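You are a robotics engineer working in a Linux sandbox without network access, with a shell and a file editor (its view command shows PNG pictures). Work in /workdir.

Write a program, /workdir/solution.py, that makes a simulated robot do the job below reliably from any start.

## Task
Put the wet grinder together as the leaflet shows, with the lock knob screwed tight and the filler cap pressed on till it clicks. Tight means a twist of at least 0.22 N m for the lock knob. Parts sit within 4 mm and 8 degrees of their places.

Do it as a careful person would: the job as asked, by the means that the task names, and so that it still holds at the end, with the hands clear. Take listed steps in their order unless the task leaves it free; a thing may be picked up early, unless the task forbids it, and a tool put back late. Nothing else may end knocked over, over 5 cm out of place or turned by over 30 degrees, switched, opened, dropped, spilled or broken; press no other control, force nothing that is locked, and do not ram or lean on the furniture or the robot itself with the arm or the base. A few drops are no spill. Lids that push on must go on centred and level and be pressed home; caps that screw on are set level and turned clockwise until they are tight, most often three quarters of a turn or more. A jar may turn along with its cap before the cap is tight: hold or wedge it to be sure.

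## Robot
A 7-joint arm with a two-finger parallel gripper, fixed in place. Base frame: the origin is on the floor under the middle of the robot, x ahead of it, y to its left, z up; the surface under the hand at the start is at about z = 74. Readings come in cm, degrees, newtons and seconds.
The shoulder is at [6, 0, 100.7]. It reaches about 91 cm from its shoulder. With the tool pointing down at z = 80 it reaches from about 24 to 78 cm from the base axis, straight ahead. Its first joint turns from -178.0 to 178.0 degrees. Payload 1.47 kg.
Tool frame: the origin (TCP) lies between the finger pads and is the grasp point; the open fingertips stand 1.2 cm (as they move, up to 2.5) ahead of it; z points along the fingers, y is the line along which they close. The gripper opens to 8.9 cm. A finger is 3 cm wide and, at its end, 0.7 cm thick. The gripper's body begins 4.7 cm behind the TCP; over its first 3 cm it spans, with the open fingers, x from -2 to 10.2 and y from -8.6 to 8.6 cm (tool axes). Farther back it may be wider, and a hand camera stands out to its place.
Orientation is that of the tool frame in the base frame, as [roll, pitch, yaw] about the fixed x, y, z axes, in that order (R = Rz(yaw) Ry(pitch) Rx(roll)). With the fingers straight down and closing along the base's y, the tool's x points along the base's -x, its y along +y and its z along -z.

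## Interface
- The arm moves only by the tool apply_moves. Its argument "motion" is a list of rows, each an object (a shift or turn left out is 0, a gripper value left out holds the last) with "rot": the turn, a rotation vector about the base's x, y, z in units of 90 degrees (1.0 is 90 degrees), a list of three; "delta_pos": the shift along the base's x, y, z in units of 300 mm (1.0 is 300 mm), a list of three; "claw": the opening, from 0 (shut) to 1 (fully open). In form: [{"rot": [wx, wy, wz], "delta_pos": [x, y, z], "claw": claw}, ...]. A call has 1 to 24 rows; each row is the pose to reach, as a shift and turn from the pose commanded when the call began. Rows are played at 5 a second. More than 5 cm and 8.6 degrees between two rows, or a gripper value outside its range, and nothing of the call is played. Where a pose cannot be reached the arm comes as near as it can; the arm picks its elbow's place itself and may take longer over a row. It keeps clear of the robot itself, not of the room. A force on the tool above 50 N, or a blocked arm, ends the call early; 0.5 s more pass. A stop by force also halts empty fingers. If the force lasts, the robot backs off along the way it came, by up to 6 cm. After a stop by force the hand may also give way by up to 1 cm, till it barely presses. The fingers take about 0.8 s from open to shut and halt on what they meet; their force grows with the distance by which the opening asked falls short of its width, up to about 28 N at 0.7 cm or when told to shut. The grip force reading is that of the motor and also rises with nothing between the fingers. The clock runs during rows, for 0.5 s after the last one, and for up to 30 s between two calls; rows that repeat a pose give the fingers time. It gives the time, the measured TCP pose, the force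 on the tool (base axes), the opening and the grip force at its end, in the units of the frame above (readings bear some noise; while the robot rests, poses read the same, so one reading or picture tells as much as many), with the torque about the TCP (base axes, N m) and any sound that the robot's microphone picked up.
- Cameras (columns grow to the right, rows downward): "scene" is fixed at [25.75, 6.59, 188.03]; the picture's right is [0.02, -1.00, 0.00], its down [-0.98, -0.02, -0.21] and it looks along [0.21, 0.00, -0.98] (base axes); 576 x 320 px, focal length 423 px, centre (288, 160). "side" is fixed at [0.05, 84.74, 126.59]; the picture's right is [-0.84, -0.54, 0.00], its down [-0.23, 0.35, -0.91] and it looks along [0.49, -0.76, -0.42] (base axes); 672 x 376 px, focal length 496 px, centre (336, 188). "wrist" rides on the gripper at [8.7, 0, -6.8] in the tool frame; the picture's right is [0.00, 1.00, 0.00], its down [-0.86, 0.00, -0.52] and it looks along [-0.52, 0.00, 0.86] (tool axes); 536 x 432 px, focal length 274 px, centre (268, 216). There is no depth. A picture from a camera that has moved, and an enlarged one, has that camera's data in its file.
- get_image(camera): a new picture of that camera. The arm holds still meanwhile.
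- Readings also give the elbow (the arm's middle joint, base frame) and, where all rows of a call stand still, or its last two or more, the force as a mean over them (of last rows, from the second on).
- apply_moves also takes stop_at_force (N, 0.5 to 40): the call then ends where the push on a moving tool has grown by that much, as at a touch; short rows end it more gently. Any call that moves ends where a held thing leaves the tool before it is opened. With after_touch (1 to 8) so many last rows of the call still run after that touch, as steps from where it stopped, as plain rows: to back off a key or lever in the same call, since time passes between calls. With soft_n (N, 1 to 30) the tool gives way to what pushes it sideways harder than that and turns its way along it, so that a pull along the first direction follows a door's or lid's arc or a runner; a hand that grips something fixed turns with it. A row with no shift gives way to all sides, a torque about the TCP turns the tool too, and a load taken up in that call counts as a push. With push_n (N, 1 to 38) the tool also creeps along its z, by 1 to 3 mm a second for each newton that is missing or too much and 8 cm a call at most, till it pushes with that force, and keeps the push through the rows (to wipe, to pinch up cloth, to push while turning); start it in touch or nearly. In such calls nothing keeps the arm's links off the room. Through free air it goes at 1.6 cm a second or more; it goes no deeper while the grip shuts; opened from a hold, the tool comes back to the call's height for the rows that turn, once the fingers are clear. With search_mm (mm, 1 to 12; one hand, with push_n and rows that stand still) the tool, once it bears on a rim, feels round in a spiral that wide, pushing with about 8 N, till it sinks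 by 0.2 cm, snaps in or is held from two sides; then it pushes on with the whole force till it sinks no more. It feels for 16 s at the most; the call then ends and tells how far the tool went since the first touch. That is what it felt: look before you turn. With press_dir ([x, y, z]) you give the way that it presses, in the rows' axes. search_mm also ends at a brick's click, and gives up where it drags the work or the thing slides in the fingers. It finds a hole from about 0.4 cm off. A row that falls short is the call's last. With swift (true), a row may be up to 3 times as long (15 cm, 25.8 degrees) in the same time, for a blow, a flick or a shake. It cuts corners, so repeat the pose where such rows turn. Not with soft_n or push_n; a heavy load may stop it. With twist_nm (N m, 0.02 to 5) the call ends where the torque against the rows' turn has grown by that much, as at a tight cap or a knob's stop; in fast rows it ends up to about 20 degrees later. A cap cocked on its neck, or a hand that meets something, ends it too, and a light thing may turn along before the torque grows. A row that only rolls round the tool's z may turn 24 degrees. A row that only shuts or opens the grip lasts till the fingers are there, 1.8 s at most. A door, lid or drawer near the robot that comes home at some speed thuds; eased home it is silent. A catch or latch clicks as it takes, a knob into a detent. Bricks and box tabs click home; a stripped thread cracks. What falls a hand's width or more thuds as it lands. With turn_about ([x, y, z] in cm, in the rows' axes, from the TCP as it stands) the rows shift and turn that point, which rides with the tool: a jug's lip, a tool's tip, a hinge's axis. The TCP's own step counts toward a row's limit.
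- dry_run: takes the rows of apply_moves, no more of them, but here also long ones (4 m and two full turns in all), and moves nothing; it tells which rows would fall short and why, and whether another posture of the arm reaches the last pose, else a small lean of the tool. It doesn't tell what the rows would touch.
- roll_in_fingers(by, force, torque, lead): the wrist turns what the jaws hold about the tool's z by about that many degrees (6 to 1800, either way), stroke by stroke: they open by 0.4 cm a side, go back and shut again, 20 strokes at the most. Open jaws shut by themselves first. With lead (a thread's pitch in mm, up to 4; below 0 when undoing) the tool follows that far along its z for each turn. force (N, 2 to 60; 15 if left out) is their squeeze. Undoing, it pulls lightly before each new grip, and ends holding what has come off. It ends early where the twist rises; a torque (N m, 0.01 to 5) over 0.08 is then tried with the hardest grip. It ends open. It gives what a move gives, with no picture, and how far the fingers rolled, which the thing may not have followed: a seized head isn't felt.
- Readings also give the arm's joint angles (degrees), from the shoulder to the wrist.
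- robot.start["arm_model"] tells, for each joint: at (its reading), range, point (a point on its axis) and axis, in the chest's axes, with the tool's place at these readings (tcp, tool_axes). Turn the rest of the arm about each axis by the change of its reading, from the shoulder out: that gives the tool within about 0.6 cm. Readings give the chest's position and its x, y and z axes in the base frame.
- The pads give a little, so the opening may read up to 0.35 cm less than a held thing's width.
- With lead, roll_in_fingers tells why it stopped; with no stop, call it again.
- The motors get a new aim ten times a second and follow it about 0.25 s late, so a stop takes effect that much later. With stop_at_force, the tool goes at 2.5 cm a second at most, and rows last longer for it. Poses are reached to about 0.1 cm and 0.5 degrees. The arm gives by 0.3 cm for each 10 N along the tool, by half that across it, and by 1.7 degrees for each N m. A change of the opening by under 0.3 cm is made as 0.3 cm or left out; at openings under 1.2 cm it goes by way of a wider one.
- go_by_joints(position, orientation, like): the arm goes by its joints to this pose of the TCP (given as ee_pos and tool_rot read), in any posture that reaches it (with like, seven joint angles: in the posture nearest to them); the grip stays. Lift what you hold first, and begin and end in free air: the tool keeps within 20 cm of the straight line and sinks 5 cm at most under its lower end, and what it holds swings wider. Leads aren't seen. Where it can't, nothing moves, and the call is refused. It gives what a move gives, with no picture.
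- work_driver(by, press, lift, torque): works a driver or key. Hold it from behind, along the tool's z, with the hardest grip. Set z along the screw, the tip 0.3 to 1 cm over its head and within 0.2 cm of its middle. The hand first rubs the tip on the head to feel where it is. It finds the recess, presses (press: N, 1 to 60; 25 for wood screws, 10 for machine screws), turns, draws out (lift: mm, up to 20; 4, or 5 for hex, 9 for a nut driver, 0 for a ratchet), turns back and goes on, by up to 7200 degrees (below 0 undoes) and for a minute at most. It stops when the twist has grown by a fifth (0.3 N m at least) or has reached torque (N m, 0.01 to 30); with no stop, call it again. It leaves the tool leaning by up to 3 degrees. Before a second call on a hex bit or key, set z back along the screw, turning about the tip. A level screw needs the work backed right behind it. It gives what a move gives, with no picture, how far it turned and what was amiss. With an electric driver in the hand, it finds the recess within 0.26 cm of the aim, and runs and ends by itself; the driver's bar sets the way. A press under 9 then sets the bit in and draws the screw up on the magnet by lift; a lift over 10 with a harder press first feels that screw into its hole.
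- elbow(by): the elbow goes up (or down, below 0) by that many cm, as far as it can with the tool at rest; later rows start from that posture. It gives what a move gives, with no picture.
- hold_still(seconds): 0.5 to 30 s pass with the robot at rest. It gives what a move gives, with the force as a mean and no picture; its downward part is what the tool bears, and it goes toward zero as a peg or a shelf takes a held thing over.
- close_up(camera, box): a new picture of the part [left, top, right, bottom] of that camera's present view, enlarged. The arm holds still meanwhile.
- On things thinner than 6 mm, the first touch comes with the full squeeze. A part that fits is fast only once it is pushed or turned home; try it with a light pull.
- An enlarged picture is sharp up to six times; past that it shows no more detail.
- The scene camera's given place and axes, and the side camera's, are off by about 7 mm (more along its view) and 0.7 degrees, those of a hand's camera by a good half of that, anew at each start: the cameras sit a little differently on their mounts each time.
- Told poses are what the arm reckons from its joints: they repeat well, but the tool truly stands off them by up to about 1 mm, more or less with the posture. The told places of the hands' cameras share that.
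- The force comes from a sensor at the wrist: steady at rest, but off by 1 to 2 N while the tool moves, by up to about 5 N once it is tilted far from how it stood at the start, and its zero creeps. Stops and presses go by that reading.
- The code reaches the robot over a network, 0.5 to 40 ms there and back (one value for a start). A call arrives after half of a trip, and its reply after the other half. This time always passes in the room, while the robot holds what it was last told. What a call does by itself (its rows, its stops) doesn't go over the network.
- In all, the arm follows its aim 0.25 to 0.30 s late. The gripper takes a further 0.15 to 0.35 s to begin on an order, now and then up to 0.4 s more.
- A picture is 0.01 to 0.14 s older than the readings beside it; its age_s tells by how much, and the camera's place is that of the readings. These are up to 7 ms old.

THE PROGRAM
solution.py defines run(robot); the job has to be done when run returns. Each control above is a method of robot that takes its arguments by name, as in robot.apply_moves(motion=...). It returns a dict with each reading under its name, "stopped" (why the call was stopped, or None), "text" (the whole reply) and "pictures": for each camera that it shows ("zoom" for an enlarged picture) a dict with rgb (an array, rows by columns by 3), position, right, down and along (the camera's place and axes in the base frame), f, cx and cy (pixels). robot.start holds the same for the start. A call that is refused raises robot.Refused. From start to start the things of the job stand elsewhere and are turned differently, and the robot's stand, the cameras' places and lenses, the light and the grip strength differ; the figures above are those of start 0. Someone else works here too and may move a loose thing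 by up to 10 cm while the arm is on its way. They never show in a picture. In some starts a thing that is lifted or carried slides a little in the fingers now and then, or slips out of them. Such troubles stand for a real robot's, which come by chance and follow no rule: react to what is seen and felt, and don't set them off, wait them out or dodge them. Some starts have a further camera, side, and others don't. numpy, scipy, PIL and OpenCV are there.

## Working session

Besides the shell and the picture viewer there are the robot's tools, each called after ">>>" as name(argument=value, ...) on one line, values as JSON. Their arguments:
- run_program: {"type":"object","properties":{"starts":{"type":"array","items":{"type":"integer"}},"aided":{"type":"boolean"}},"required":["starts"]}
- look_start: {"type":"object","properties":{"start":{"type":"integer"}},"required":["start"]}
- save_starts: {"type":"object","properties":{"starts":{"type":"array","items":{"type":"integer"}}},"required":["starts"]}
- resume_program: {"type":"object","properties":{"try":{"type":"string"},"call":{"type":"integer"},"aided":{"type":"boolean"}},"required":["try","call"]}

Start 0 reads:
time_s: 0.0
ee_pos: [46.97, -25.44, 107.11]
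tool_rot: [180.0, 0.0, -179.9]
force: [0.0, 0.0, 0.0]
moment: [0.0, 0.0, 0.0]
width: 8.89
grasp_force: 0.2
joint angles: [-29.5, 0.6, -2.4, 99.2, 0.0, 80.3, 148.0]
elbow: [10.72, -2.92, 129.89]
chest position: [0.0, -0.02, 100.7]
chest axes: [[1.0, 0.0004, 0.0], [-0.0004, 1.0, 0.0], [0.0, 0.0, 1.0]]
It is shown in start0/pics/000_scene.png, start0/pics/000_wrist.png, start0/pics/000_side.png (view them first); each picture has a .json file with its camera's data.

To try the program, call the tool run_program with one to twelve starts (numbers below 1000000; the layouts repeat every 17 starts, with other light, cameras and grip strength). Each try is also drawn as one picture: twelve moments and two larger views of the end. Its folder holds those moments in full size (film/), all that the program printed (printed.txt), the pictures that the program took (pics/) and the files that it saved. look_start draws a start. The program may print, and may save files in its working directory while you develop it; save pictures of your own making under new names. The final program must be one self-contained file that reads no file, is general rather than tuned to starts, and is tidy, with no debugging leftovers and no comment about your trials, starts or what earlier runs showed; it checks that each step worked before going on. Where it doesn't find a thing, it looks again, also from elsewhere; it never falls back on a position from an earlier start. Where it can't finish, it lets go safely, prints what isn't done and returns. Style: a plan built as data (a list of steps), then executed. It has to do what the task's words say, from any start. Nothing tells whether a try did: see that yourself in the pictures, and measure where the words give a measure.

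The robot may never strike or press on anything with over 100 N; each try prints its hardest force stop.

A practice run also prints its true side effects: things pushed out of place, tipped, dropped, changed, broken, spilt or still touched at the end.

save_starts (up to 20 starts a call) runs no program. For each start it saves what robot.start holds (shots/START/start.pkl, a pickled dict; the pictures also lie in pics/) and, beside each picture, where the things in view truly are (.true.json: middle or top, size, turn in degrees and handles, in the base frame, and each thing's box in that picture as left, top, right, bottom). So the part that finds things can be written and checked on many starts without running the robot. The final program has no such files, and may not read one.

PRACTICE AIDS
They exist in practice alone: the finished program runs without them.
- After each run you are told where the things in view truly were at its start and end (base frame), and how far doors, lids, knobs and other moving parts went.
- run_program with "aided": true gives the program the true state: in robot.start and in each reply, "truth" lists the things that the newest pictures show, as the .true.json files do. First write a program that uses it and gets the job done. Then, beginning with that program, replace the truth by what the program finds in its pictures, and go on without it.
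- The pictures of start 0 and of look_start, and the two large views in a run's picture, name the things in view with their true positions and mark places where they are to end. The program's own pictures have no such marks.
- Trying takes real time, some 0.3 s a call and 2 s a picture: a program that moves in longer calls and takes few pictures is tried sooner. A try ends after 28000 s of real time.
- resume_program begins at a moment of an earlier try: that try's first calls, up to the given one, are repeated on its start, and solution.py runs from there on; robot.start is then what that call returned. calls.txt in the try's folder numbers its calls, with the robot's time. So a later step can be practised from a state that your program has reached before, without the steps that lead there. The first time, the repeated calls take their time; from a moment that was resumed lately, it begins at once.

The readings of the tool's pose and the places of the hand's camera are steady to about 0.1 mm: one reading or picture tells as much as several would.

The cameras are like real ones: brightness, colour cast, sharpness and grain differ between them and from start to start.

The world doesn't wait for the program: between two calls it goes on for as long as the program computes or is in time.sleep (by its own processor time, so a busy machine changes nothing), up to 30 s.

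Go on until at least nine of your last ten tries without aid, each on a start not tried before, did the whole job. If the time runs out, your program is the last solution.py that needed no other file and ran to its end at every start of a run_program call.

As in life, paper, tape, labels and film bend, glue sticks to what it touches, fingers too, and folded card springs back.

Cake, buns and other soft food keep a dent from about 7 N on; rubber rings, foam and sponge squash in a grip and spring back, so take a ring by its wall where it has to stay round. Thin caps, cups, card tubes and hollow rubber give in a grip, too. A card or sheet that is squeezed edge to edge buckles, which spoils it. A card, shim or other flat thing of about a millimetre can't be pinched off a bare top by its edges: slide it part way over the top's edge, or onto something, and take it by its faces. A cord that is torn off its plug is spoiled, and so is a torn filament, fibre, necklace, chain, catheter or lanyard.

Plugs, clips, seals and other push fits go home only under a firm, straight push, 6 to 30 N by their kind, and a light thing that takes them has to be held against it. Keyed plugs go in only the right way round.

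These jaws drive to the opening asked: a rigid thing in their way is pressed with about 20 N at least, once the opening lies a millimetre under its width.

```bash
cd /workdir; ls -laR . | head -50; cat start0/pics/*.json; nproc; free -g; python3 -c "import cv2, scipy, numpy; print(cv2.__version__, scipy.__version__, numpy.__version__)"
```

```text
.:
total 16
drwxr-xr-x  4 agent agent 4096 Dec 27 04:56 .
drwxr-xr-x 22 root  root  4096 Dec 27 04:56 ..
drwxr-xr-x  2 agent agent 4096 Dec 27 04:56 pics
drwxr-xr-x  3 agent agent 4096 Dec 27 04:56 start0

./pics:
total 8
drwxr-xr-x 2 agent agent 4096 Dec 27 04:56 .
drwxr-xr-x 4 agent agent 4096 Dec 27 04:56 ..

./start0:
total 12
drwxr-xr-x 3 agent agent 4096 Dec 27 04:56 .
drwxr-xr-x 4 agent agent 4096 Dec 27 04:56 ..
drwxr-xr-x 2 agent agent 4096 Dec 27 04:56 pics

./start0/pics:
total 984
drwxr-xr-x 2 agent agent   4096 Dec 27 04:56 .
drwxr-xr-x 3 agent agent   4096 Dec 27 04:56 ..
-rw-r--r-- 1 agent agent    195 Jan  1  1970 000_scene.json
-rw-r--r-- 1 agent agent 264972 Jan  1  1970 000_scene.png
-rw-r--r-- 1 agent agent    196 Jan  1  1970 000_side.json
-rw-r--r-- 1 agent agent 360498 Jan  1  1970 000_side.png
-rw-r--r-- 1 agent agent    193 Jan  1  1970 000_wrist.json
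-rw-r--r-- 1 agent agent 353332 Jan  1  1970 000_wrist.png
{"position": [25.75, 6.59, 188.03], "right": [0.0158, -0.9999, 0.0], "down": [-0.9782, -0.0155, -0.2072], "along": [0.2072, 0.0033, -0.9783], "f": 423.4, "cx": 288.0, "cy": 160.0, "age_s": 0.107}{"position": [0.05, 84.74, 126.59], "right": [-0.8391, -0.5439, 0.0], "down": [-0.2282, 0.3521, -0.9077], "along": [0.4937, -0.7617, -0.4196], "f": 496.5, "cx": 336.0, "cy": 188.0, "age_s": 0.107}{"position": [38.37, -25.48, 113.91], "right": [-0.0009, 1.0, -0.0001], "down": [0.855, 0.0009, 0.5187], "along": [0.5187, 0.0003, -0.855], "f": 273.5, "cx": 268.0, "cy": 216.0, "age_s": 0.097}2
               total        used        free      shared  buff/cache   available
Mem:               3           0           3           0           0           3
Swap:              0           0           0
4.12.0 1.16.1 2.3.5
```

View /workdir/start0/pics/000_scene.png

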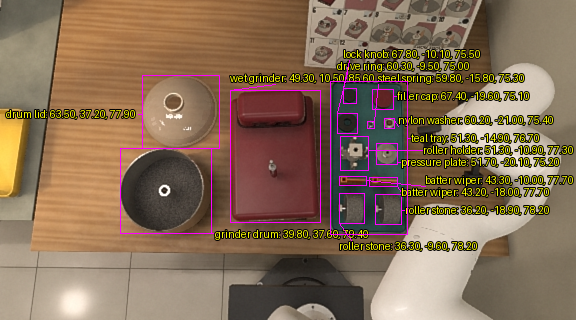

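View /workdir/start0/pics/000_wrist.png

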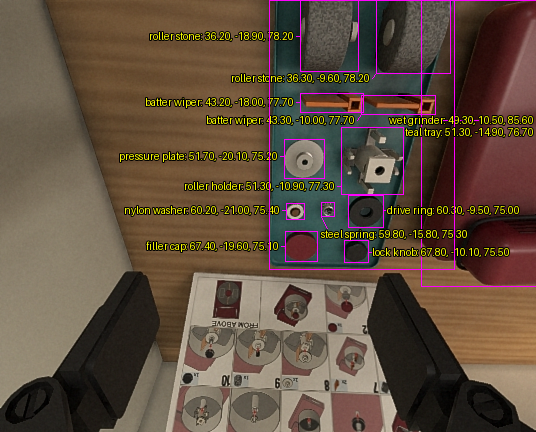

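View /workdir/start0/pics/000_side.png

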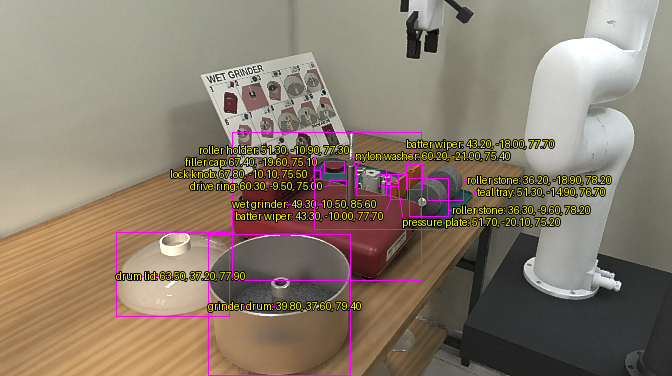

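>>> save_starts(starts=[0,1,2,3,4,5,6,7,8,9,10,11,12,13,14,15,16])

```text
shots/0: start.pkl, pics/000_scene.true.json, pics/000_wrist.true.json, pics/000_side.true.json
shots/1: start.pkl, pics/000_scene.true.json, pics/000_wrist.true.json, pics/000_side.true.json
shots/2: start.pkl, pics/000_scene.true.json, pics/000_wrist.true.json, pics/000_side.true.json
shots/3: start.pkl, pics/000_scene.true.json, pics/000_wrist.true.json, pics/000_side.true.json
shots/4: start.pkl, pics/000_scene.true.json, pics/000_wrist.true.json, pics/000_side.true.json
shots/5: start.pkl, pics/000_scene.true.json, pics/000_wrist.true.json, pics/000_side.true.json
shots/6: start.pkl, pics/000_scene.true.json, pics/000_wrist.true.json, pics/000_side.true.json
shots/7: start.pkl, pics/000_scene.true.json, pics/000_wrist.true.json, pics/000_side.true.json
shots/8: start.pkl, pics/000_scene.true.json, pics/000_wrist.true.json, pics/000_side.true.json
shots/9: start.pkl, pics/000_scene.true.json, pics/000_wrist.true.json, pics/000_side.true.json
shots/10: start.pkl, pics/000_scene.true.json, pics/000_wrist.true.json, pics/000_side.true.json
shots/11: start.pkl, pics/000_scene.true.json, pics/000_wrist.true.json, pics/000_side.true.json
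shots/12: start.pkl, pics/000_scene.true.json, pics/000_wrist.true.json, pics/000_side.true.json
shots/13: start.pkl, pics/000_scene.true.json, pics/000_wrist.true.json, pics/000_side.true.json
shots/14: start.pkl, pics/000_scene.true.json, pics/000_wrist.true.json, pics/000_side.true.json
shots/15: start.pkl, pics/000_scene.true.json, pics/000_wrist.true.json, pics/000_side.true.json
shots/16: start.pkl, pics/000_scene.true.json, pics/000_wrist.true.json, pics/000_side.true.json
```

>>> look_start(start=1)

```text
time_s: 0.0
ee_pos: [33.8, -13.28, 113.24]
tool_rot: [-180.0, 0.0, -179.9]
force: [0.0, 0.0, 0.0]
moment: [0.0, 0.0, 0.0]
width: 8.89
grasp_force: 0.0
joint angles: [-38.1, -31.5, 8.4, 118.2, 4.4, 93.1, 149.3]
elbow: [-2.09, 7.29, 128.4]
chest position: [0.01, -0.0, 100.71]
chest axes: [[1.0, 0.0004, 0.0], [-0.0004, 1.0, 0.0], [0.0, 0.0, 1.0]]
pictures: runs/002_start1/pics/000_scene.png, runs/002_start1/pics/000_wrist.png, runs/002_start1/pics/000_side.png
```

```bash
cd /workdir; ls -R shots/0 runs; cat shots/0/pics/000_scene.true.json; echo; python3 -c "
import pickle
d=pickle.load(open('shots/0/start.pkl','rb'))
for k,v in d.items():
    if k=='pictures':
        for c,p in v.items(): print(c,{a:(b.shape if hasattr(b,'shape') and b.ndim>1 else b) for a,b in p.items()})
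    else: print(k,v)
"
```

```text
runs:
002_start1

runs/002_start1:
pics

runs/002_start1/pics:
000_scene.json
000_scene.png
000_side.json
000_side.png
000_wrist.json
000_wrist.png

shots/0:
pics
start.pkl

shots/0/pics:
000_scene.json
000_scene.png
000_scene.true.json
000_side.json
000_side.png
000_side.true.json
000_wrist.json
000_wrist.png
000_wrist.true.json
{"time_s": 0.0, "things": [{"name": "wet grinder", "centre": [49.3, 10.5, 85.6], "size": [22.4, 33.1, 23.3], "yaw": -87.0, "tilt": 0, "foot_top_z": [74.0, 97.3], "box": [230, 90, 320, 222]}, {"name": "drive ring", "centre": [60.3, -9.5, 75.0], "size": [5.4, 5.1, 1.2], "yaw": -91.0, "tilt": 0, "foot_top_z": [74.4, 75.6], "box": [337, 113, 357, 133]}, {"name": "grinder drum", "centre": [39.8, 37.6, 79.4], "size": [20.4, 20.4, 10.8], "yaw": -88.0, "tilt": 0, "foot_top_z": [74.0, 84.8], "box": [120, 148, 211, 233]}, {"name": "nylon washer", "centre": [60.2, -21.0, 75.4], "size": [2.8, 2.6, 0.5], "yaw": -91.0, "tilt": 0, "foot_top_z": [75.2, 75.7], "box": [384, 118, 394, 128]}, {"name": "roller holder", "centre": [51.3, -10.9, 77.3], "size": [7.0, 8.4, 5.9], "yaw": -91.0, "tilt": 0, "foot_top_z": [74.4, 80.3], "box": [340, 136, 368, 170]}, {"name": "roller stone", "centre": [36.3, -9.6, 78.2], "size": [5.8, 7.6, 7.6], "yaw": -91.0, "tilt": 0, "foot_top_z": [74.4, 82.0], "box": [339, 193, 364, 223]}, {"name": "batter wiper", "centre": [43.3, -10.0, 77.7], "size": [1.5, 6.4, 6.6], "yaw": 179.0, "tilt": 0, "foot_top_z": [74.4, 81.0], "box": [339, 176, 366, 185]}, {"name": "roller stone", "centre": [36.2, -18.9, 78.2], "size": [5.8, 7.6, 7.6], "yaw": -91.0, "tilt": 0, "foot_top_z": [74.4, 82.0], "box": [375, 194, 401, 224]}, {"name": "batter wiper", "centre": [43.2, -18.0, 77.7], "size": [1.5, 6.4, 6.6], "yaw": 179.0,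 "tilt": 0, "foot_top_z": [74.4, 81.0], "box": [369, 177, 397, 186]}, {"name": "pressure plate", "centre": [51.7, -20.1, 75.2], "size": [5.8, 5.5, 1.7], "yaw": -91.0, "tilt": 0, "foot_top_z": [74.4, 76.1], "box": [376, 143, 397, 164]}, {"name": "steel spring", "centre": [59.8, -15.8, 75.3], "size": [1.8, 1.8, 1.8], "yaw": -91.0, "tilt": 0, "foot_top_z": [74.4, 76.2], "box": [367, 121, 374, 128]}, {"name": "drum lid", "centre": [63.5, 37.2, 77.9], "size": [21.5, 21.5, 7.8], "yaw": -94.0, "tilt": 0, "foot_top_z": [74.0, 81.8], "box": [142, 75, 219, 148]}, {"name": "lock knob", "centre": [67.8, -10.1, 75.5], "size": [3.8, 3.8, 2.3], "yaw": -91.0, "tilt": 0, "foot_top_z": [74.4, 76.7], "box": [343, 88, 356, 103]}, {"name": "filler cap", "centre": [67.4, -19.6, 75.1], "size": [5.6, 5.6, 1.4], "yaw": -91.0, "tilt": 0, "foot_top_z": [74.4, 75.8], "box": [372, 89, 393, 109]}, {"name": "teal tray", "centre": [51.3, -14.9, 76.7], "size": [20.0, 42.0, 5.4], "yaw": -91.0, "tilt": 0, "foot_top_z": [74.0, 79.4], "box": [330, 81, 407, 234]}]}
stopped None
text time_s: 0.0
ee_pos: [46.97, -25.44, 107.11]
tool_rot: [180.0, 0.0, -179.9]
force: [0.0, 0.0, 0.0]
moment: [0.0, 0.0, 0.0]
width: 8.89
grasp_force: 0.2
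joint angles: [-29.5, 0.6, -2.4, 99.2, 0.0, 80.3, 148.0]
elbow: [10.72, -2.92, 129.89]
chest position: [0.0, -0.02, 100.7]
chest axes: [[1.0, 0.0004, 0.0], [-0.0004, 1.0, 0.0], [0.0, 0.0, 1.0]]
time_s 0.0
ee_pos [46.97, -25.44, 107.11]
tool_rot [180.0, 0.0, -179.9]
force [0.0, 0.0, 0.0]
moment [0.0, 0.0, 0.0]
width 8.89
grasp_force 0.2
joint angles [-29.5, 0.6, -2.4, 99.2, 0.0, 80.3, 148.0]
elbow [10.72, -2.92, 129.89]
chest position [0.0, -0.02, 100.7]
chest axes [[1.0, 0.0004, 0.0], [-0.0004, 1.0, 0.0], [0.0, 0.0, 1.0]]
scene {'position': array([ 25.75,   6.59, 188.03]), 'right': array([ 0.0158, -0.9999,  0.    ]), 'down': array([-0.9782, -0.0155, -0.2072]), 'along': array([ 0.2072,  0.0033, -0.9783]), 'f': 423.4, 'cx': 288.0, 'cy': 160.0, 'age_s': 0.107, 'rgb': (320, 576, 3)}
wrist {'position': array([ 38.37, -25.48, 113.91]), 'right': array([-9.e-04,  1.e+00, -1.e-04]), 'down': array([0.855 , 0.0009, 0.5187]), 'along': array([ 5.187e-01,  3.000e-04, -8.550e-01]), 'f': 273.5, 'cx': 268.0, 'cy': 216.0, 'age_s': 0.097, 'rgb': (432, 536, 3)}
side {'position': array([5.0000e-02, 8.4740e+01, 1.2659e+02]), 'right': array([-0.8391, -0.5439,  0.    ]), 'down': array([-0.2282,  0.3521, -0.9077]), 'along': array([ 0.4937, -0.7617, -0.4196]), 'f': 496.5, 'cx': 336.0, 'cy': 188.0, 'age_s': 0.107, 'rgb': (376, 672, 3)}
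arm_model {'at': [-29.51, 0.57, -2.36, 99.16, 0.02, 80.27, 148.04], 'range': [[-175.0, 175.0], [-116.0, 118.0], [-175.0, 175.0], [-3.0, 181.0], [-175.0, 175.0], [-95.0, 178.0], [-175.0, 175.0]], 'point': [[6.0, 0.0, 0.0], [6.0, 0.0, 0.0], [6.25, -0.14, 29.3], [10.71, -2.91, 29.25], [40.49, -21.43, 31.1], [40.49, -21.43, 31.1], [46.94, -25.44, 21.4]], 'axis': [[0.0, 0.0, 1.0], [0.4926, 0.8703, 0.0], [0.0086, -0.0049, 1.0], [0.528, 0.8492, -0.0004], [0.837, -0.5205, -0.1689], [0.5281, 0.8492, -0.0001], [0.0, -0.0001, -1.0]], 'slides': [False, False, False, False, False, False, False], 'tcp': [46.95, -25.45, 6.42], 'tool_axes': [[-1.0, -0.0015, 0.0], [-0.0015, 1.0, -0.0001], [0.0, -0.0001, -1.0]]}
```

View /workdir/runs/002_start1/pics/000_scene.png

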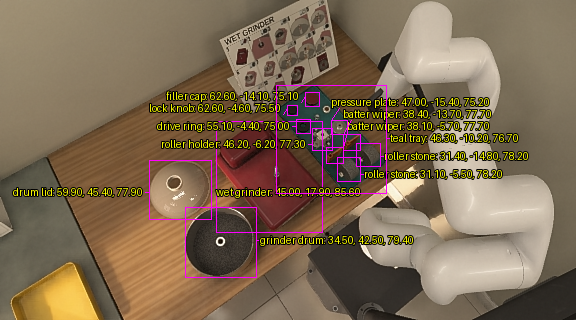

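```bash
cd /workdir; mkdir -p dev; cat > dev/sheet.py <<'E'
import pickle, json, numpy as np, cv2
ims={'scene':[], 'wrist':[], 'side':[]}
for s in range(17):
    d=pickle.load(open(f'shots/{s}/start.pkl','rb'))
    print(s,d['ee_pos'],d['tool_rot'],d['chest position'],{c:(np.round(p['position'],0).tolist(),p['rgb'].shape[:2],round(p['f'])) for c,p in d['pictures'].items()})
    for c,p in d['pictures'].items():
        im=cv2.resize(p['rgb'][:,:,::-1].copy(),(576,320) if c!='wrist' else (400,320))
        cv2.putText(im,str(s),(5,25),0,0.9,(0,255,255),2)
        ims[c].append(im)
for c,l in ims.items():
    n=3 if c!='wrist' else 5
    while len(l)%n: l.append(np.zeros_like(l[0]))
    cv2.imwrite(f'dev/sheet_{c}.png',np.vstack([np.hstack(l[i:i+n]) for i in range(0,len(l),n)]))
for s in range(17):
    T={}
    for c in ('scene','wrist','side'):
        try: t=json.load(open(f'shots/{s}/pics/000_{c}.true.json'))['things']
        except: continue
        for x in t: T[(x['name'],tuple(x['centre']))]=x
    print('---',s)
    for k in sorted(T): 
        x=T[k]; print('  ',x['name'],x['centre'],x['size'],x['yaw'],x['foot_top_z'])
E
python3 dev/sheet.py > dev/sheet.txt; head -17 dev/sheet.txt; grep -E "^---|wet grinder|teal tray|tray|grinder drum|drum lid" dev/sheet.txt
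```

```text
0 [46.97, -25.44, 107.11] [180.0, 0.0, -179.9] [0.0, -0.02, 100.7] {'scene': ([26.0, 7.0, 188.0], (320, 576), 423), 'wrist': ([38.0, -25.0, 114.0], (432, 536), 274), 'side': ([0.0, 85.0, 127.0], (376, 672), 496)}
1 [33.8, -13.28, 113.24] [-180.0, 0.0, -179.9] [0.01, -0.0, 100.71] {'scene': ([12.0, 34.0, 185.0], (320, 576), 325), 'wrist': ([25.0, -13.0, 120.0], (432, 536), 274), 'side': ([-20.0, 82.0, 127.0], (376, 672), 516)}
2 [9.79, -42.99, 110.08] [180.0, 0.0, -180.0] [-0.03, 0.01, 100.7] {'scene': ([17.0, 4.0, 219.0], (320, 576), 440), 'wrist': ([1.0, -43.0, 117.0], (432, 536), 274), 'side': ([41.0, 86.0, 142.0], (376, 672), 516)}
3 [49.1, 0.89, 103.96] [180.0, 0.0, 179.8] [-0.0, -0.0, 100.68] {'scene': ([19.0, 33.0, 186.0], (320, 576), 368), 'wrist': ([41.0, 1.0, 111.0], (432, 536), 274), 'side': ([-53.0, 72.0, 128.0], (376, 672), 454)}
4 [40.85, 25.13, 108.2] [-180.0, 0.0, 180.0] [-0.01, -0.02, 100.71] {'scene': ([43.0, 27.0, 191.0], (320, 576), 387), 'wrist': ([32.0, 25.0, 115.0], (432, 536), 274), 'side': ([-42.0, 63.0, 133.0], (376, 672), 490)}
5 [37.86, 37.65, 110.97] [-180.0, -0.1, 180.0] [0.0, 0.0, 100.7] {'scene': ([23.0, 18.0, 186.0], (320, 576), 388), 'wrist': ([29.0, 38.0, 118.0], (432, 536), 274), 'side': ([10.0, 123.0, 122.0], (376, 672), 516)}
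6 [40.92, 14.16, 102.24] [180.0, -0.1, 179.9] [0.0, 0.0, 100.7] {'scene': ([51.0, 54.0, 191.0], (320, 576), 339), 'wrist': ([32.0, 14.0, 109.0], (432, 536), 274), 'side': ([-53.0, 34.0, 128.0], (376, 672), 516)}
7 [41.54, -4.06, 103.67] [179.9, 0.0, -179.9] [-0.01, 0.0, 100.71] {'scene': ([38.0, -9.0, 190.0], (320, 576), 372), 'wrist': ([33.0, -4.0, 110.0], (432, 536), 274), 'side': ([-29.0, 109.0, 135.0], (376, 672), 516)}
8 [38.37, -7.77, 111.45] [180.0, 0.0, 180.0] [-0.01, -0.0, 100.7] {'scene': ([29.0, 28.0, 192.0], (320, 576), 399), 'wrist': ([30.0, -8.0, 118.0], (432, 536), 274), 'side': ([-61.0, 47.0, 124.0], (376, 672), 516)}
9 [40.73, 22.03, 103.96] [179.9, 0.1, -179.9] [0.01, -0.01, 100.7] {'scene': ([21.0, -15.0, 182.0], (320, 576), 419), 'wrist': ([32.0, 22.0, 111.0], (432, 536), 274), 'side': ([13.0, 84.0, 127.0], (376, 672), 502)}
10 [36.78, -7.25, 112.15] [179.8, 0.0, 179.8] [-0.01, 0.0, 100.71] {'scene': ([29.0, -23.0, 188.0], (320, 576), 352), 'wrist': ([28.0, -7.0, 119.0], (432, 536), 274), 'side': ([61.0, 54.0, 131.0], (376, 672), 484)}
11 [33.03, -40.64, 109.56] [179.9, 0.0, -179.9] [-0.0, 0.01, 100.7] {'scene': ([13.0, -36.0, 189.0], (320, 576), 384), 'wrist': ([24.0, -41.0, 116.0], (432, 536), 274), 'side': ([48.0, 64.0, 128.0], (376, 672), 516)}
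12 [44.61, -29.32, 104.62] [179.9, 0.0, -179.9] [0.0, 0.01, 100.71] {'scene': ([35.0, 10.0, 192.0], (320, 576), 389), 'wrist': ([36.0, -29.0, 111.0], (432, 536), 274), 'side': ([-30.0, 107.0, 142.0], (376, 672), 516)}
13 [38.65, 13.72, 106.48] [180.0, 0.1, -179.9] [-0.02, 0.01, 100.7] {'scene': ([32.0, -45.0, 219.0], (320, 576), 440), 'wrist': ([30.0, 14.0, 113.0], (432, 536), 274), 'side': ([-10.0, 66.0, 121.0], (376, 672), 516)}
14 [11.44, 40.95, 102.93] [-180.0, 0.0, -179.9] [0.0, 0.01, 100.71] {'scene': ([26.0, 19.0, 192.0], (320, 576), 404), 'wrist': ([3.0, 41.0, 110.0], (432, 536), 274), 'side': ([-62.0, 51.0, 129.0], (376, 672), 516)}
15 [39.06, -3.51, 109.45] [179.9, -0.1, 179.9] [-0.0, 0.0, 100.69] {'scene': ([24.0, -6.0, 190.0], (320, 576), 423), 'wrist': ([30.0, -4.0, 116.0], (432, 536), 274), 'side': ([8.0, 88.0, 130.0], (376, 672), 507)}
16 [38.98, 20.74, 107.43] [180.0, -0.1, 179.7] [-0.0, -0.0, 100.71] {'scene': ([23.0, -0.0, 218.0], (320, 576), 440), 'wrist': ([30.0, 21.0, 114.0], (432, 536), 274), 'side': ([-50.0, 38.0, 126.0], (376, 672), 516)}
--- 0
   drum lid [63.5, 37.2, 77.9] [21.5, 21.5, 7.8] -94.0 [74.0, 81.8]
   grinder drum [39.8, 37.6, 79.4] [20.4, 20.4, 10.8] -88.0 [74.0, 84.8]
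   teal tray [51.3, -14.9, 76.7] [20.0, 42.0, 5.4] -91.0 [74.0, 79.4]
   wet grinder [49.3, 10.5, 85.6] [22.4, 33.1, 23.3] -87.0 [74.0, 97.3]
--- 1
   drum lid [59.9, 45.4, 77.9] [21.5, 21.5, 7.8] -85.0 [74.0, 81.8]
   grinder drum [34.5, 42.5, 79.4] [20.4, 20.4, 10.8] -90.0 [74.0, 84.8]
   teal tray [46.3, -10.2, 76.7] [20.0, 42.0, 5.4] -88.0 [74.0, 79.4]
   wet grinder [45.0, 17.9, 85.6] [22.4, 33.1, 23.3] -85.0 [74.0, 97.3]
--- 2
   drum lid [71.0, -28.5, 77.9] [21.5, 21.5, 7.8] -138.0 [74.0, 81.8]
   grinder drum [50.9, -12.0, 79.4] [20.4, 20.4, 10.8] -135.0 [74.0, 84.8]
   teal tray [21.6, -55.5, 76.7] [20.0, 42.0, 5.4] -135.0 [74.0, 79.4]
   wet grinder [36.6, -33.9, 85.6] [22.4, 33.1, 23.3] -137.0 [74.0, 97.3]
--- 3
   drum lid [18.7, 80.3, 77.9] [21.5, 21.5, 7.8] -42.0 [74.0, 81.8]
   grinder drum [2.5, 61.4, 79.4] [20.4, 20.4, 10.8] -41.0 [74.0, 84.8]
   teal tray [44.9, 32.2, 76.7] [20.0, 42.0, 5.4] -45.0 [74.0, 79.4]
   wet grinder [25.7, 48.7, 85.6] [22.4, 33.1, 23.3] -46.0 [74.0, 97.3]
--- 4
   drum lid [35.9, 72.4, 77.9] [21.5, 21.5, 7.8] -49.0 [74.0, 81.8]
   grinder drum [16.6, 53.5, 79.4] [20.4, 20.4, 10.8] -46.0 [74.0, 84.8]
   teal tray [59.8, 24.1, 76.7] [20.0, 42.0, 5.4] -44.0 [74.0, 79.4]
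   wet grinder [39.0, 39.6, 85.6] [22.4, 33.1, 23.3] -48.0 [74.0, 97.3]
--- 5
   drum lid [31.1, 67.8, 77.9] [21.5, 21.5, 7.8] -56.0 [74.0, 81.8]
   grinder drum [15.6, 47.4, 79.4] [20.4, 20.4, 10.8] -45.0 [74.0, 84.8]
   wet grinder [36.3, 34.4, 85.6] [22.4, 33.1, 23.3] -45.0 [74.0, 97.3]
--- 6
   drum lid [32.6, 69.3, 77.9] [21.5, 21.5, 7.8] -43.0 [74.0, 81.8]
   grinder drum [13.5, 49.5, 79.4] [20.4, 20.4, 10.8] -49.0 [74.0, 84.8]
   teal tray [60.0, 16.8, 76.7] [20.0, 42.0, 5.4] -45.0 [74.0, 79.4]
   wet grinder [37.0, 33.5, 85.6] [22.4, 33.1, 23.3] -40.0 [74.0, 97.3]
--- 7
   drum lid [70.3, 41.2, 77.9] [21.5, 21.5, 7.8] -76.0 [74.0, 81.8]
   grinder drum [45.3, 40.8, 79.4] [20.4, 20.4, 10.8] -89.0 [74.0, 84.8]
   teal tray [54.9, -15.1, 76.7] [20.0, 42.0, 5.4] -91.0 [74.0, 79.4]
   wet grinder [52.1, 11.5, 85.6] [22.4, 33.1, 23.3] -87.0 [74.0, 97.3]
--- 8
   drum lid [25.0, 75.0, 77.9] [21.5, 21.5, 7.8] -51.0 [74.0, 81.8]
   grinder drum [9.0, 54.2, 79.4] [20.4, 20.4, 10.8] -38.0 [74.0, 84.8]
   wet grinder [32.6, 41.1, 85.6] [22.4, 33.1, 23.3] -41.0 [74.0, 97.3]
--- 9
   drum lid [69.0, 31.7, 77.9] [21.5, 21.5, 7.8] -82.0 [74.0, 81.8]
   grinder drum [44.5, 32.0, 79.4] [20.4, 20.4, 10.8] -91.0 [74.0, 84.8]
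   wet grinder [53.2, 6.3, 85.6] [22.4, 33.1, 23.3] -89.0 [74.0, 97.3]
--- 10
   drum lid [70.4, -22.4, 77.9] [21.5, 21.5, 7.8] -144.0 [74.0, 81.8]
   grinder drum [51.5, -5.4, 79.4] [20.4, 20.4, 10.8] -132.0 [74.0, 84.8]
   wet grinder [39.2, -29.9, 85.6] [22.4, 33.1, 23.3] -135.0 [74.0, 97.3]
--- 11
   drum lid [78.9, -21.3, 77.9] [21.5, 21.5, 7.8] -125.0 [74.0, 81.8]
   grinder drum [58.0, -5.0, 79.4] [20.4, 20.4, 10.8] -135.0 [74.0, 84.8]
   teal tray [27.6, -49.0, 76.7] [20.0, 42.0, 5.4] -136.0 [74.0, 79.4]
   wet grinder [48.4, -29.8, 85.6] [22.4, 33.1, 23.3] -134.0 [74.0, 97.3]
--- 12
   drum lid [64.4, 40.3, 77.9] [21.5, 21.5, 7.8] -87.0 [74.0, 81.8]
   grinder drum [40.2, 39.6, 79.4] [20.4, 20.4, 10.8] -87.0 [74.0, 84.8]
   teal tray [51.0, -14.9, 76.7] [20.0, 42.0, 5.4] -88.0 [74.0, 79.4]
   wet grinder [51.2, 10.8, 85.6] [22.4, 33.1, 23.3] -86.0 [74.0, 97.3]
--- 13
   drum lid [74.6, 28.2, 77.9] [21.5, 21.5, 7.8] -92.0 [74.0, 81.8]
   grinder drum [49.9, 28.8, 79.4] [20.4, 20.4, 10.8] -83.0 [74.0, 84.8]
   wet grinder [60.4, 2.2, 85.6] [22.4, 33.1, 23.3] -87.0 [74.0, 97.3]
--- 14
   drum lid [21.4, 78.1, 77.9] [21.5, 21.5, 7.8] -45.0 [74.0, 81.8]
   grinder drum [6.1, 57.0, 79.4] [20.4, 20.4, 10.8] -41.0 [74.0, 84.8]
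   wet grinder [29.4, 45.5, 85.6] [22.4, 33.1, 23.3] -43.0 [74.0, 97.3]
--- 15
   drum lid [65.9, 35.1, 77.9] [21.5, 21.5, 7.8] -76.0 [74.0, 81.8]
   grinder drum [39.5, 33.7, 79.4] [20.4, 20.4, 10.8] -92.0 [74.0, 84.8]
   teal tray [50.6, -19.4, 76.7] [20.0, 42.0, 5.4] -89.0 [74.0, 79.4]
   wet grinder [50.0, 8.4, 85.6] [22.4, 33.1, 23.3] -92.0 [74.0, 97.3]
--- 16
   drum lid [33.1, 69.0, 77.9] [21.5, 21.5, 7.8] -23.0 [74.0, 81.8]
   grinder drum [17.4, 45.6, 79.4] [20.4, 20.4, 10.8] -44.0 [74.0, 84.8]
   teal tray [59.0, 18.0, 76.7] [20.0, 42.0, 5.4] -45.0 [74.0, 79.4]
   wet grinder [42.3, 36.4, 85.6] [22.4, 33.1, 23.3] -48.0 [74.0, 97.3]
```

View /workdir/dev/sheet_scene.png

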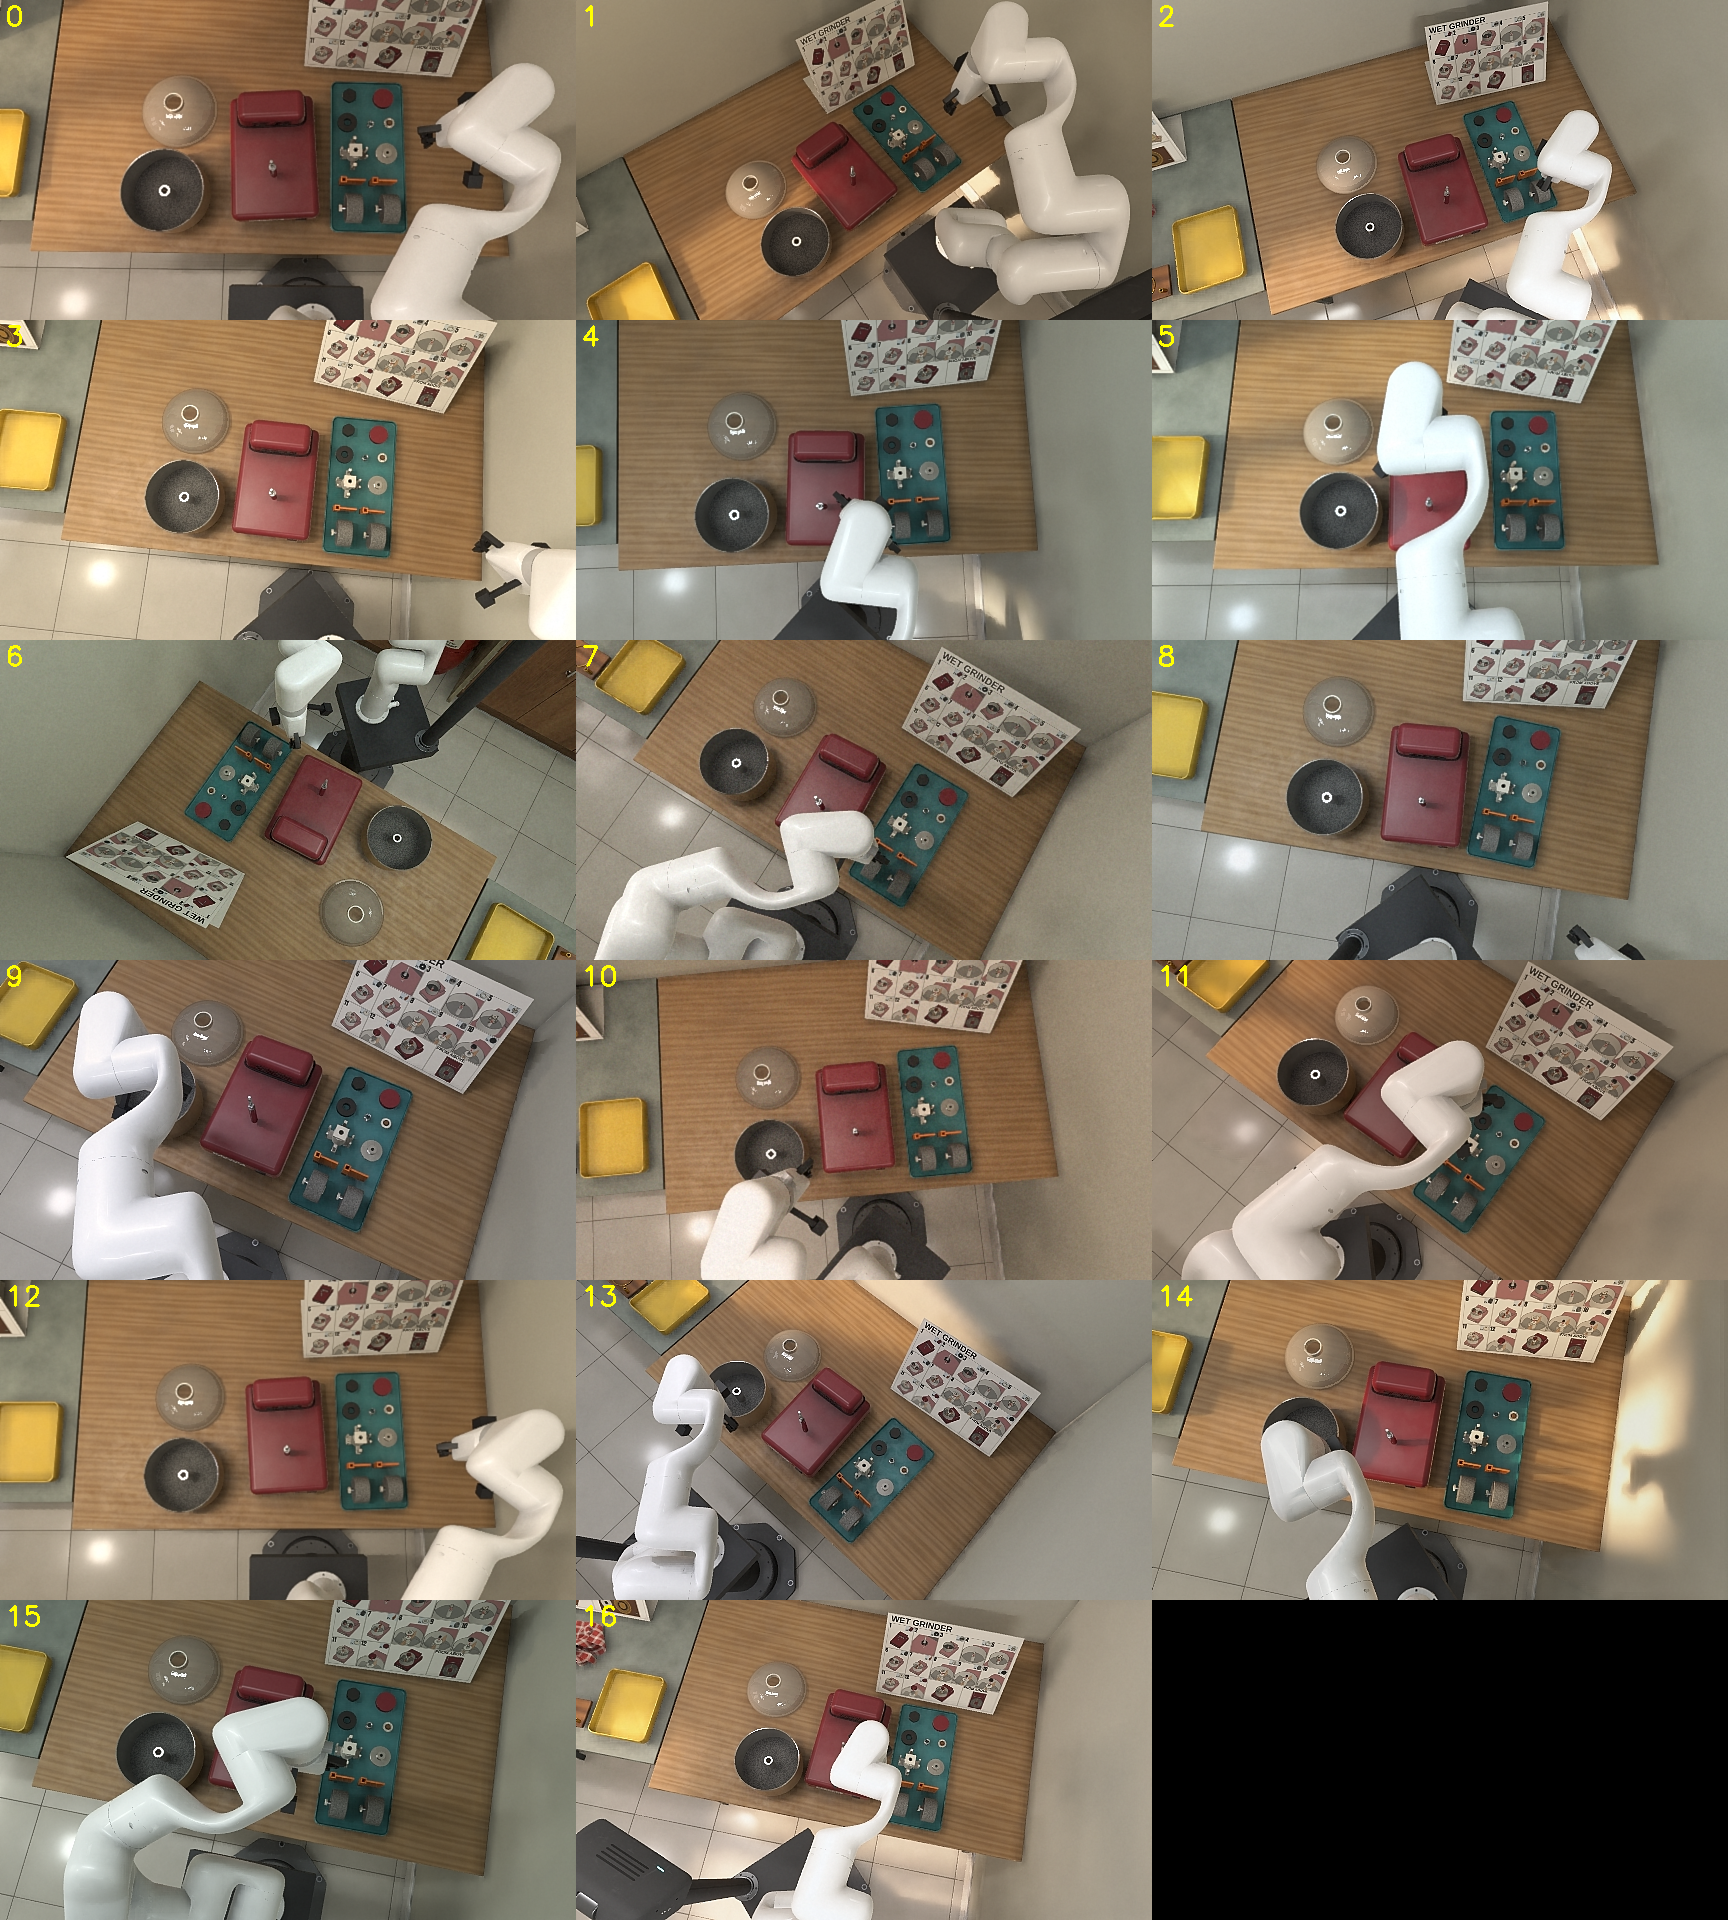

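```bash
cd /workdir; cat > dev/lib0.py <<'E'
import numpy as np, cv2, pickle
from scipy.spatial.transform import Rotation as Rot

def rot_of(r): return Rot.from_euler('xyz', r, degrees=True)
def down(yaw, pitch=0.0):
    """fingers down; hand camera looks toward heading yaw; pitch>0 swings the fingers toward heading"""
    return Rot.from_euler('z', yaw, degrees=True)*Rot.from_euler('y', -pitch, degrees=True)*Rot.from_euler('xyz',[180,0,180],degrees=True)

class Arm:
    def __init__(s, robot):
        s.r=robot; s.last=robot.start
        s.p=np.array(s.last['ee_pos'],float); s.R=rot_of(s.last['tool_rot']); s.claw=1.0
    def sync(s):
        s.p=np.array(s.last['ee_pos'],float); s.R=rot_of(s.last['tool_rot'])
    def go(s,p=None,R=None,claw=None,step=4.0,hold=1,**kw):
        p=s.p if p is None else np.array(p,float); R=s.R if R is None else R
        if claw is not None: s.claw=claw
        while True:
            d=p-s.p; w=(R*s.R.inv()).as_rotvec()
            n=max(1,int(np.ceil(max(np.linalg.norm(d)/step,np.degrees(np.linalg.norm(w))/8))))
            m=min(n,24-hold)
            rows=[dict(delta_pos=(d*i/n/30).tolist(),rot=(w*i/n/(np.pi/2)).tolist(),claw=s.claw) for i in range(1,m+1)]
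            if m==n: rows+=[rows[-1]]*hold
            s.last=s.r.apply_moves(motion=rows,**kw)
            if s.last['stopped']:
                s.sync(); print('stopped',s.last['stopped']); return s.last
            s.p=s.p+d*m/n; s.R=Rot.from_rotvec(w*m/n)*s.R
            if m==n: return s.last
    def pic(s,name,cam='wrist',box=None):
        r=s.r.get_image(camera=cam) if box is None else s.r.close_up(camera=cam,box=box)
        p=r['pictures']['zoom' if box is not None else cam]
        cv2.imwrite(name+'.png',p['rgb'][:,:,::-1])
        pickle.dump(p,open(name+'.pkl','wb'))
        return p
E
cat dev/lib0.py > solution.py; cat >> solution.py <<'E'
def run(robot):
    a=Arm(robot)
    p=a.pic('side_leaf','side',[200,50,360,180]); print({k:(v.shape if k=='rgb' else v) for k,v in p.items()})
    r=a.go([62,-22,104],down(0,20)); print(r['text']); print(r.keys(), r['pictures'].keys())
    p=a.pic('w1')
    r=a.go([66,-22,104],down(0,10)); print(r['text'])
    p=a.pic('w2')
E
```

```text
(no output)
```

>>> run_program(starts=[0])

```text
start 0: the program ran to its end; ended at 3 s after 5 calls; force stops 0; side effects: none; picture: runs/003_start0/film.png
truly, at the start (base frame, cm): wet grinder middle [49.3, 10.5, 85.6], turned -87.0 degrees; drive ring middle [60.3, -9.5, 75.0], turned -91.0 degrees; grinder drum middle [39.8, 37.6, 79.4], turned -88.0 degrees; nylon washer middle [60.2, -21.0, 75.4], turned -91.0 degrees; roller holder middle [51.3, -10.9, 77.3], turned -91.0 degrees; roller stone middle [36.3, -9.6, 78.2], turned -91.0 degrees; batter wiper middle [43.3, -10.0, 77.7], turned 179.0 degrees; roller stone middle [36.2, -18.9, 78.2], turned -91.0 degrees; batter wiper middle [43.2, -18.0, 77.7], turned 179.0 degrees; pressure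 plate middle [51.7, -20.1, 75.2], turned -91.0 degrees; steel spring middle [59.8, -15.8, 75.3], turned -91.0 degrees; drum lid middle [63.5, 37.2, 77.9], turned -94.0 degrees; lock knob middle [67.8, -10.1, 75.5], turned -91.0 degrees; filler cap middle [67.4, -19.6, 75.1], turned -91.0 degrees; teal tray middle [51.3, -14.9, 76.7], turned -91.0 degrees
truly, at the end (base frame, cm): wet grinder middle [49.3, 10.5, 85.6], turned -87.0 degrees; drive ring middle [60.3, -9.5, 75.0], turned -91.0 degrees; grinder drum middle [39.8, 37.6, 79.4], turned -88.0 degrees; nylon washer middle [60.2, -21.0, 75.4], turned -91.0 degrees; roller holder middle [51.3, -10.9, 77.3], turned -91.0 degrees; roller stone middle [36.3, -9.6, 78.2], turned -91.0 degrees; batter wiper middle [43.3, -10.0, 77.7], turned 179.0 degrees; roller stone middle [36.2, -18.9, 78.2], turned -91.0 degrees; batter wiper middle [43.2, -18.0, 77.7], turned 179.0 degrees; pressure plate middle [51.7, -20.1, 75.2], turned -91.0 degrees; steel spring middle [59.8, -15.8, 75.3], turned -91.0 degrees; drum lid middle [63.5, 37.2, 77.9], turned -94.0 degrees; lock knob middle [67.8, -10.1, 75.5], turned -91.0 degrees; filler cap middle [67.4, -19.6, 75.1], turned -91.0 degrees; leaflet middle [85.4, -19.2, 87.3], turned -94.0 degrees; teal tray middle [51.3, -14.9, 76.7], turned -91.0 degrees
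{'position': array([5.0000e-02, 8.4740e+01, 1.2659e+02]), 'right': array([-0.8391, -0.5439,  0.    ]), 'down': array([-0.2282,  0.3521, -0.9077]), 'along': array([ 0.4937, -0.7617, -0.4196]), 'f': 1436.0, 'cx': 498.0, 'cy': 399.1, 'age_s': 0.08, 'rgb': (376, 672, 3)}
time_s: 1.6
ee_pos: [61.99, -22.02, 104.02]
tool_rot: [-179.8, 19.8, -179.9]
force: [0.0, 0.0, -0.1]
moment: [0.0, -0.02, 0.0]
width: 8.89
grasp_force: 0.0
joint angles: [-24.8, 10.1, 1.0, 98.7, 9.5, 53.3, 151.5]
elbow: [15.41, -4.2, 128.61]
joints allow a turn about the tool's z of: [20.0, -330.0]
chest position: [0.0, -0.02, 100.7]
chest axes: [[1.0, 0.0, 0.0], [0.0, 1.0, 0.0], [0.0, 0.0, 1.0]]
dict_keys(['stopped', 'text', 'time_s', 'ee_pos', 'tool_rot', 'force', 'moment', 'width', 'grasp_force', 'joint angles', 'elbow', "joints allow a turn about the tool's z of", 'chest position', 'chest axes', 'pictures']) dict_keys([])
time_s: 2.8
ee_pos: [65.95, -22.03, 104.03]
tool_rot: [179.8, 10.0, 180.0]
force: [0.0, -0.1, -0.2]
moment: [0.02, -0.01, 0.0]
width: 8.89
grasp_force: 0.1
joint angles: [-21.9, 25.5, 0.5, 73.6, 3.8, 71.7, 157.7]
elbow: [22.1, -6.39, 124.89]
joints allow a turn about the tool's z of: [20.0, -350.0]
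chest position: [0.0, -0.02, 100.7]
chest axes: [[1.0, 0.0, 0.0], [0.0, 1.0, 0.0], [0.0, 0.0, 1.0]]
```

```bash
cd /workdir; ls -R runs/003_start0; cat runs/003_start0/calls.txt
```

```text
runs/003_start0:
calls.txt
film
film.png
pics
printed.txt
side_leaf.pkl
side_leaf.png
solution.py
w1.pkl
w1.png
w2.pkl
w2.png

runs/003_start0/film:
00_0s.png
01_0s.png
02_0s.png
03_0s.png
04_0s.png
05_0s.png
06_3s.png
07_3s.png
08_3s.png
09_3s.png
10_3s.png
11_3s.png

runs/003_start0/pics:
000_scene.json
000_scene.png
000_side.json
000_side.png
000_wrist.json
000_wrist.png
001_zoom.json
001_zoom.png
003_wrist.json
003_wrist.png
005_wrist.json
005_wrist.png
1 0.0 s close_up
2 1.6 s apply_moves
3 1.6 s get_image
4 2.8 s apply_moves
5 2.8 s get_image
```

View /workdir/runs/003_start0/film.png

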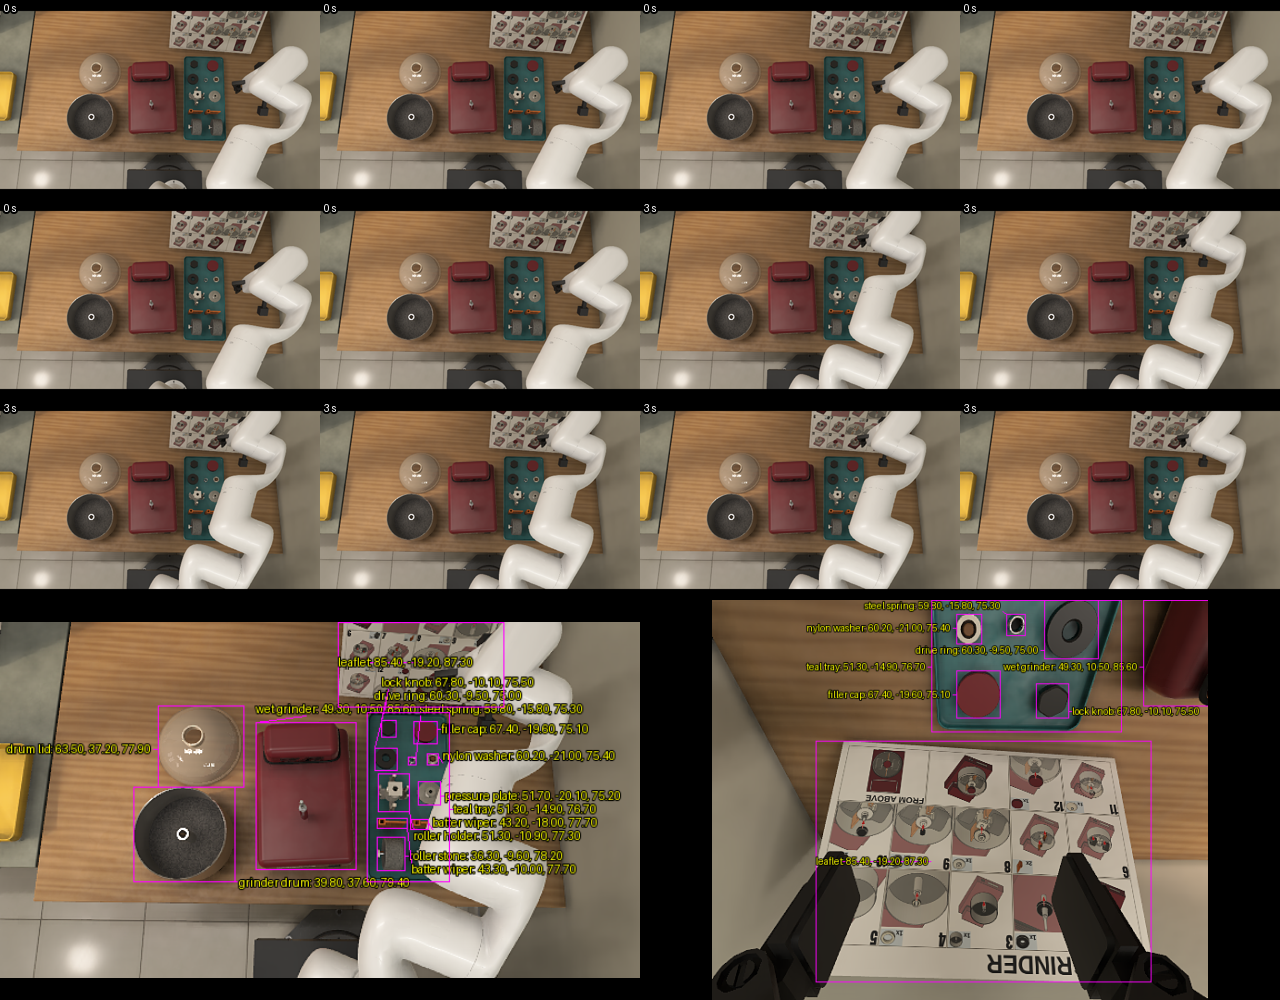

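```bash
cd /workdir; cat dev/lib0.py > solution.py; cat >> solution.py <<'E'
def run(robot):
    a=Arm(robot)
    r=a.go([64,-22,110],down(-4,45)); print(r['text'])
    p=a.pic('w1')
    k=0
    for y in range(0,300,75):
        for x in range(80,460,93):
            a.pic(f'z_{y}_{x}','wrist',[x,y,x+93,y+75])
E
```

```text
(no output)
```

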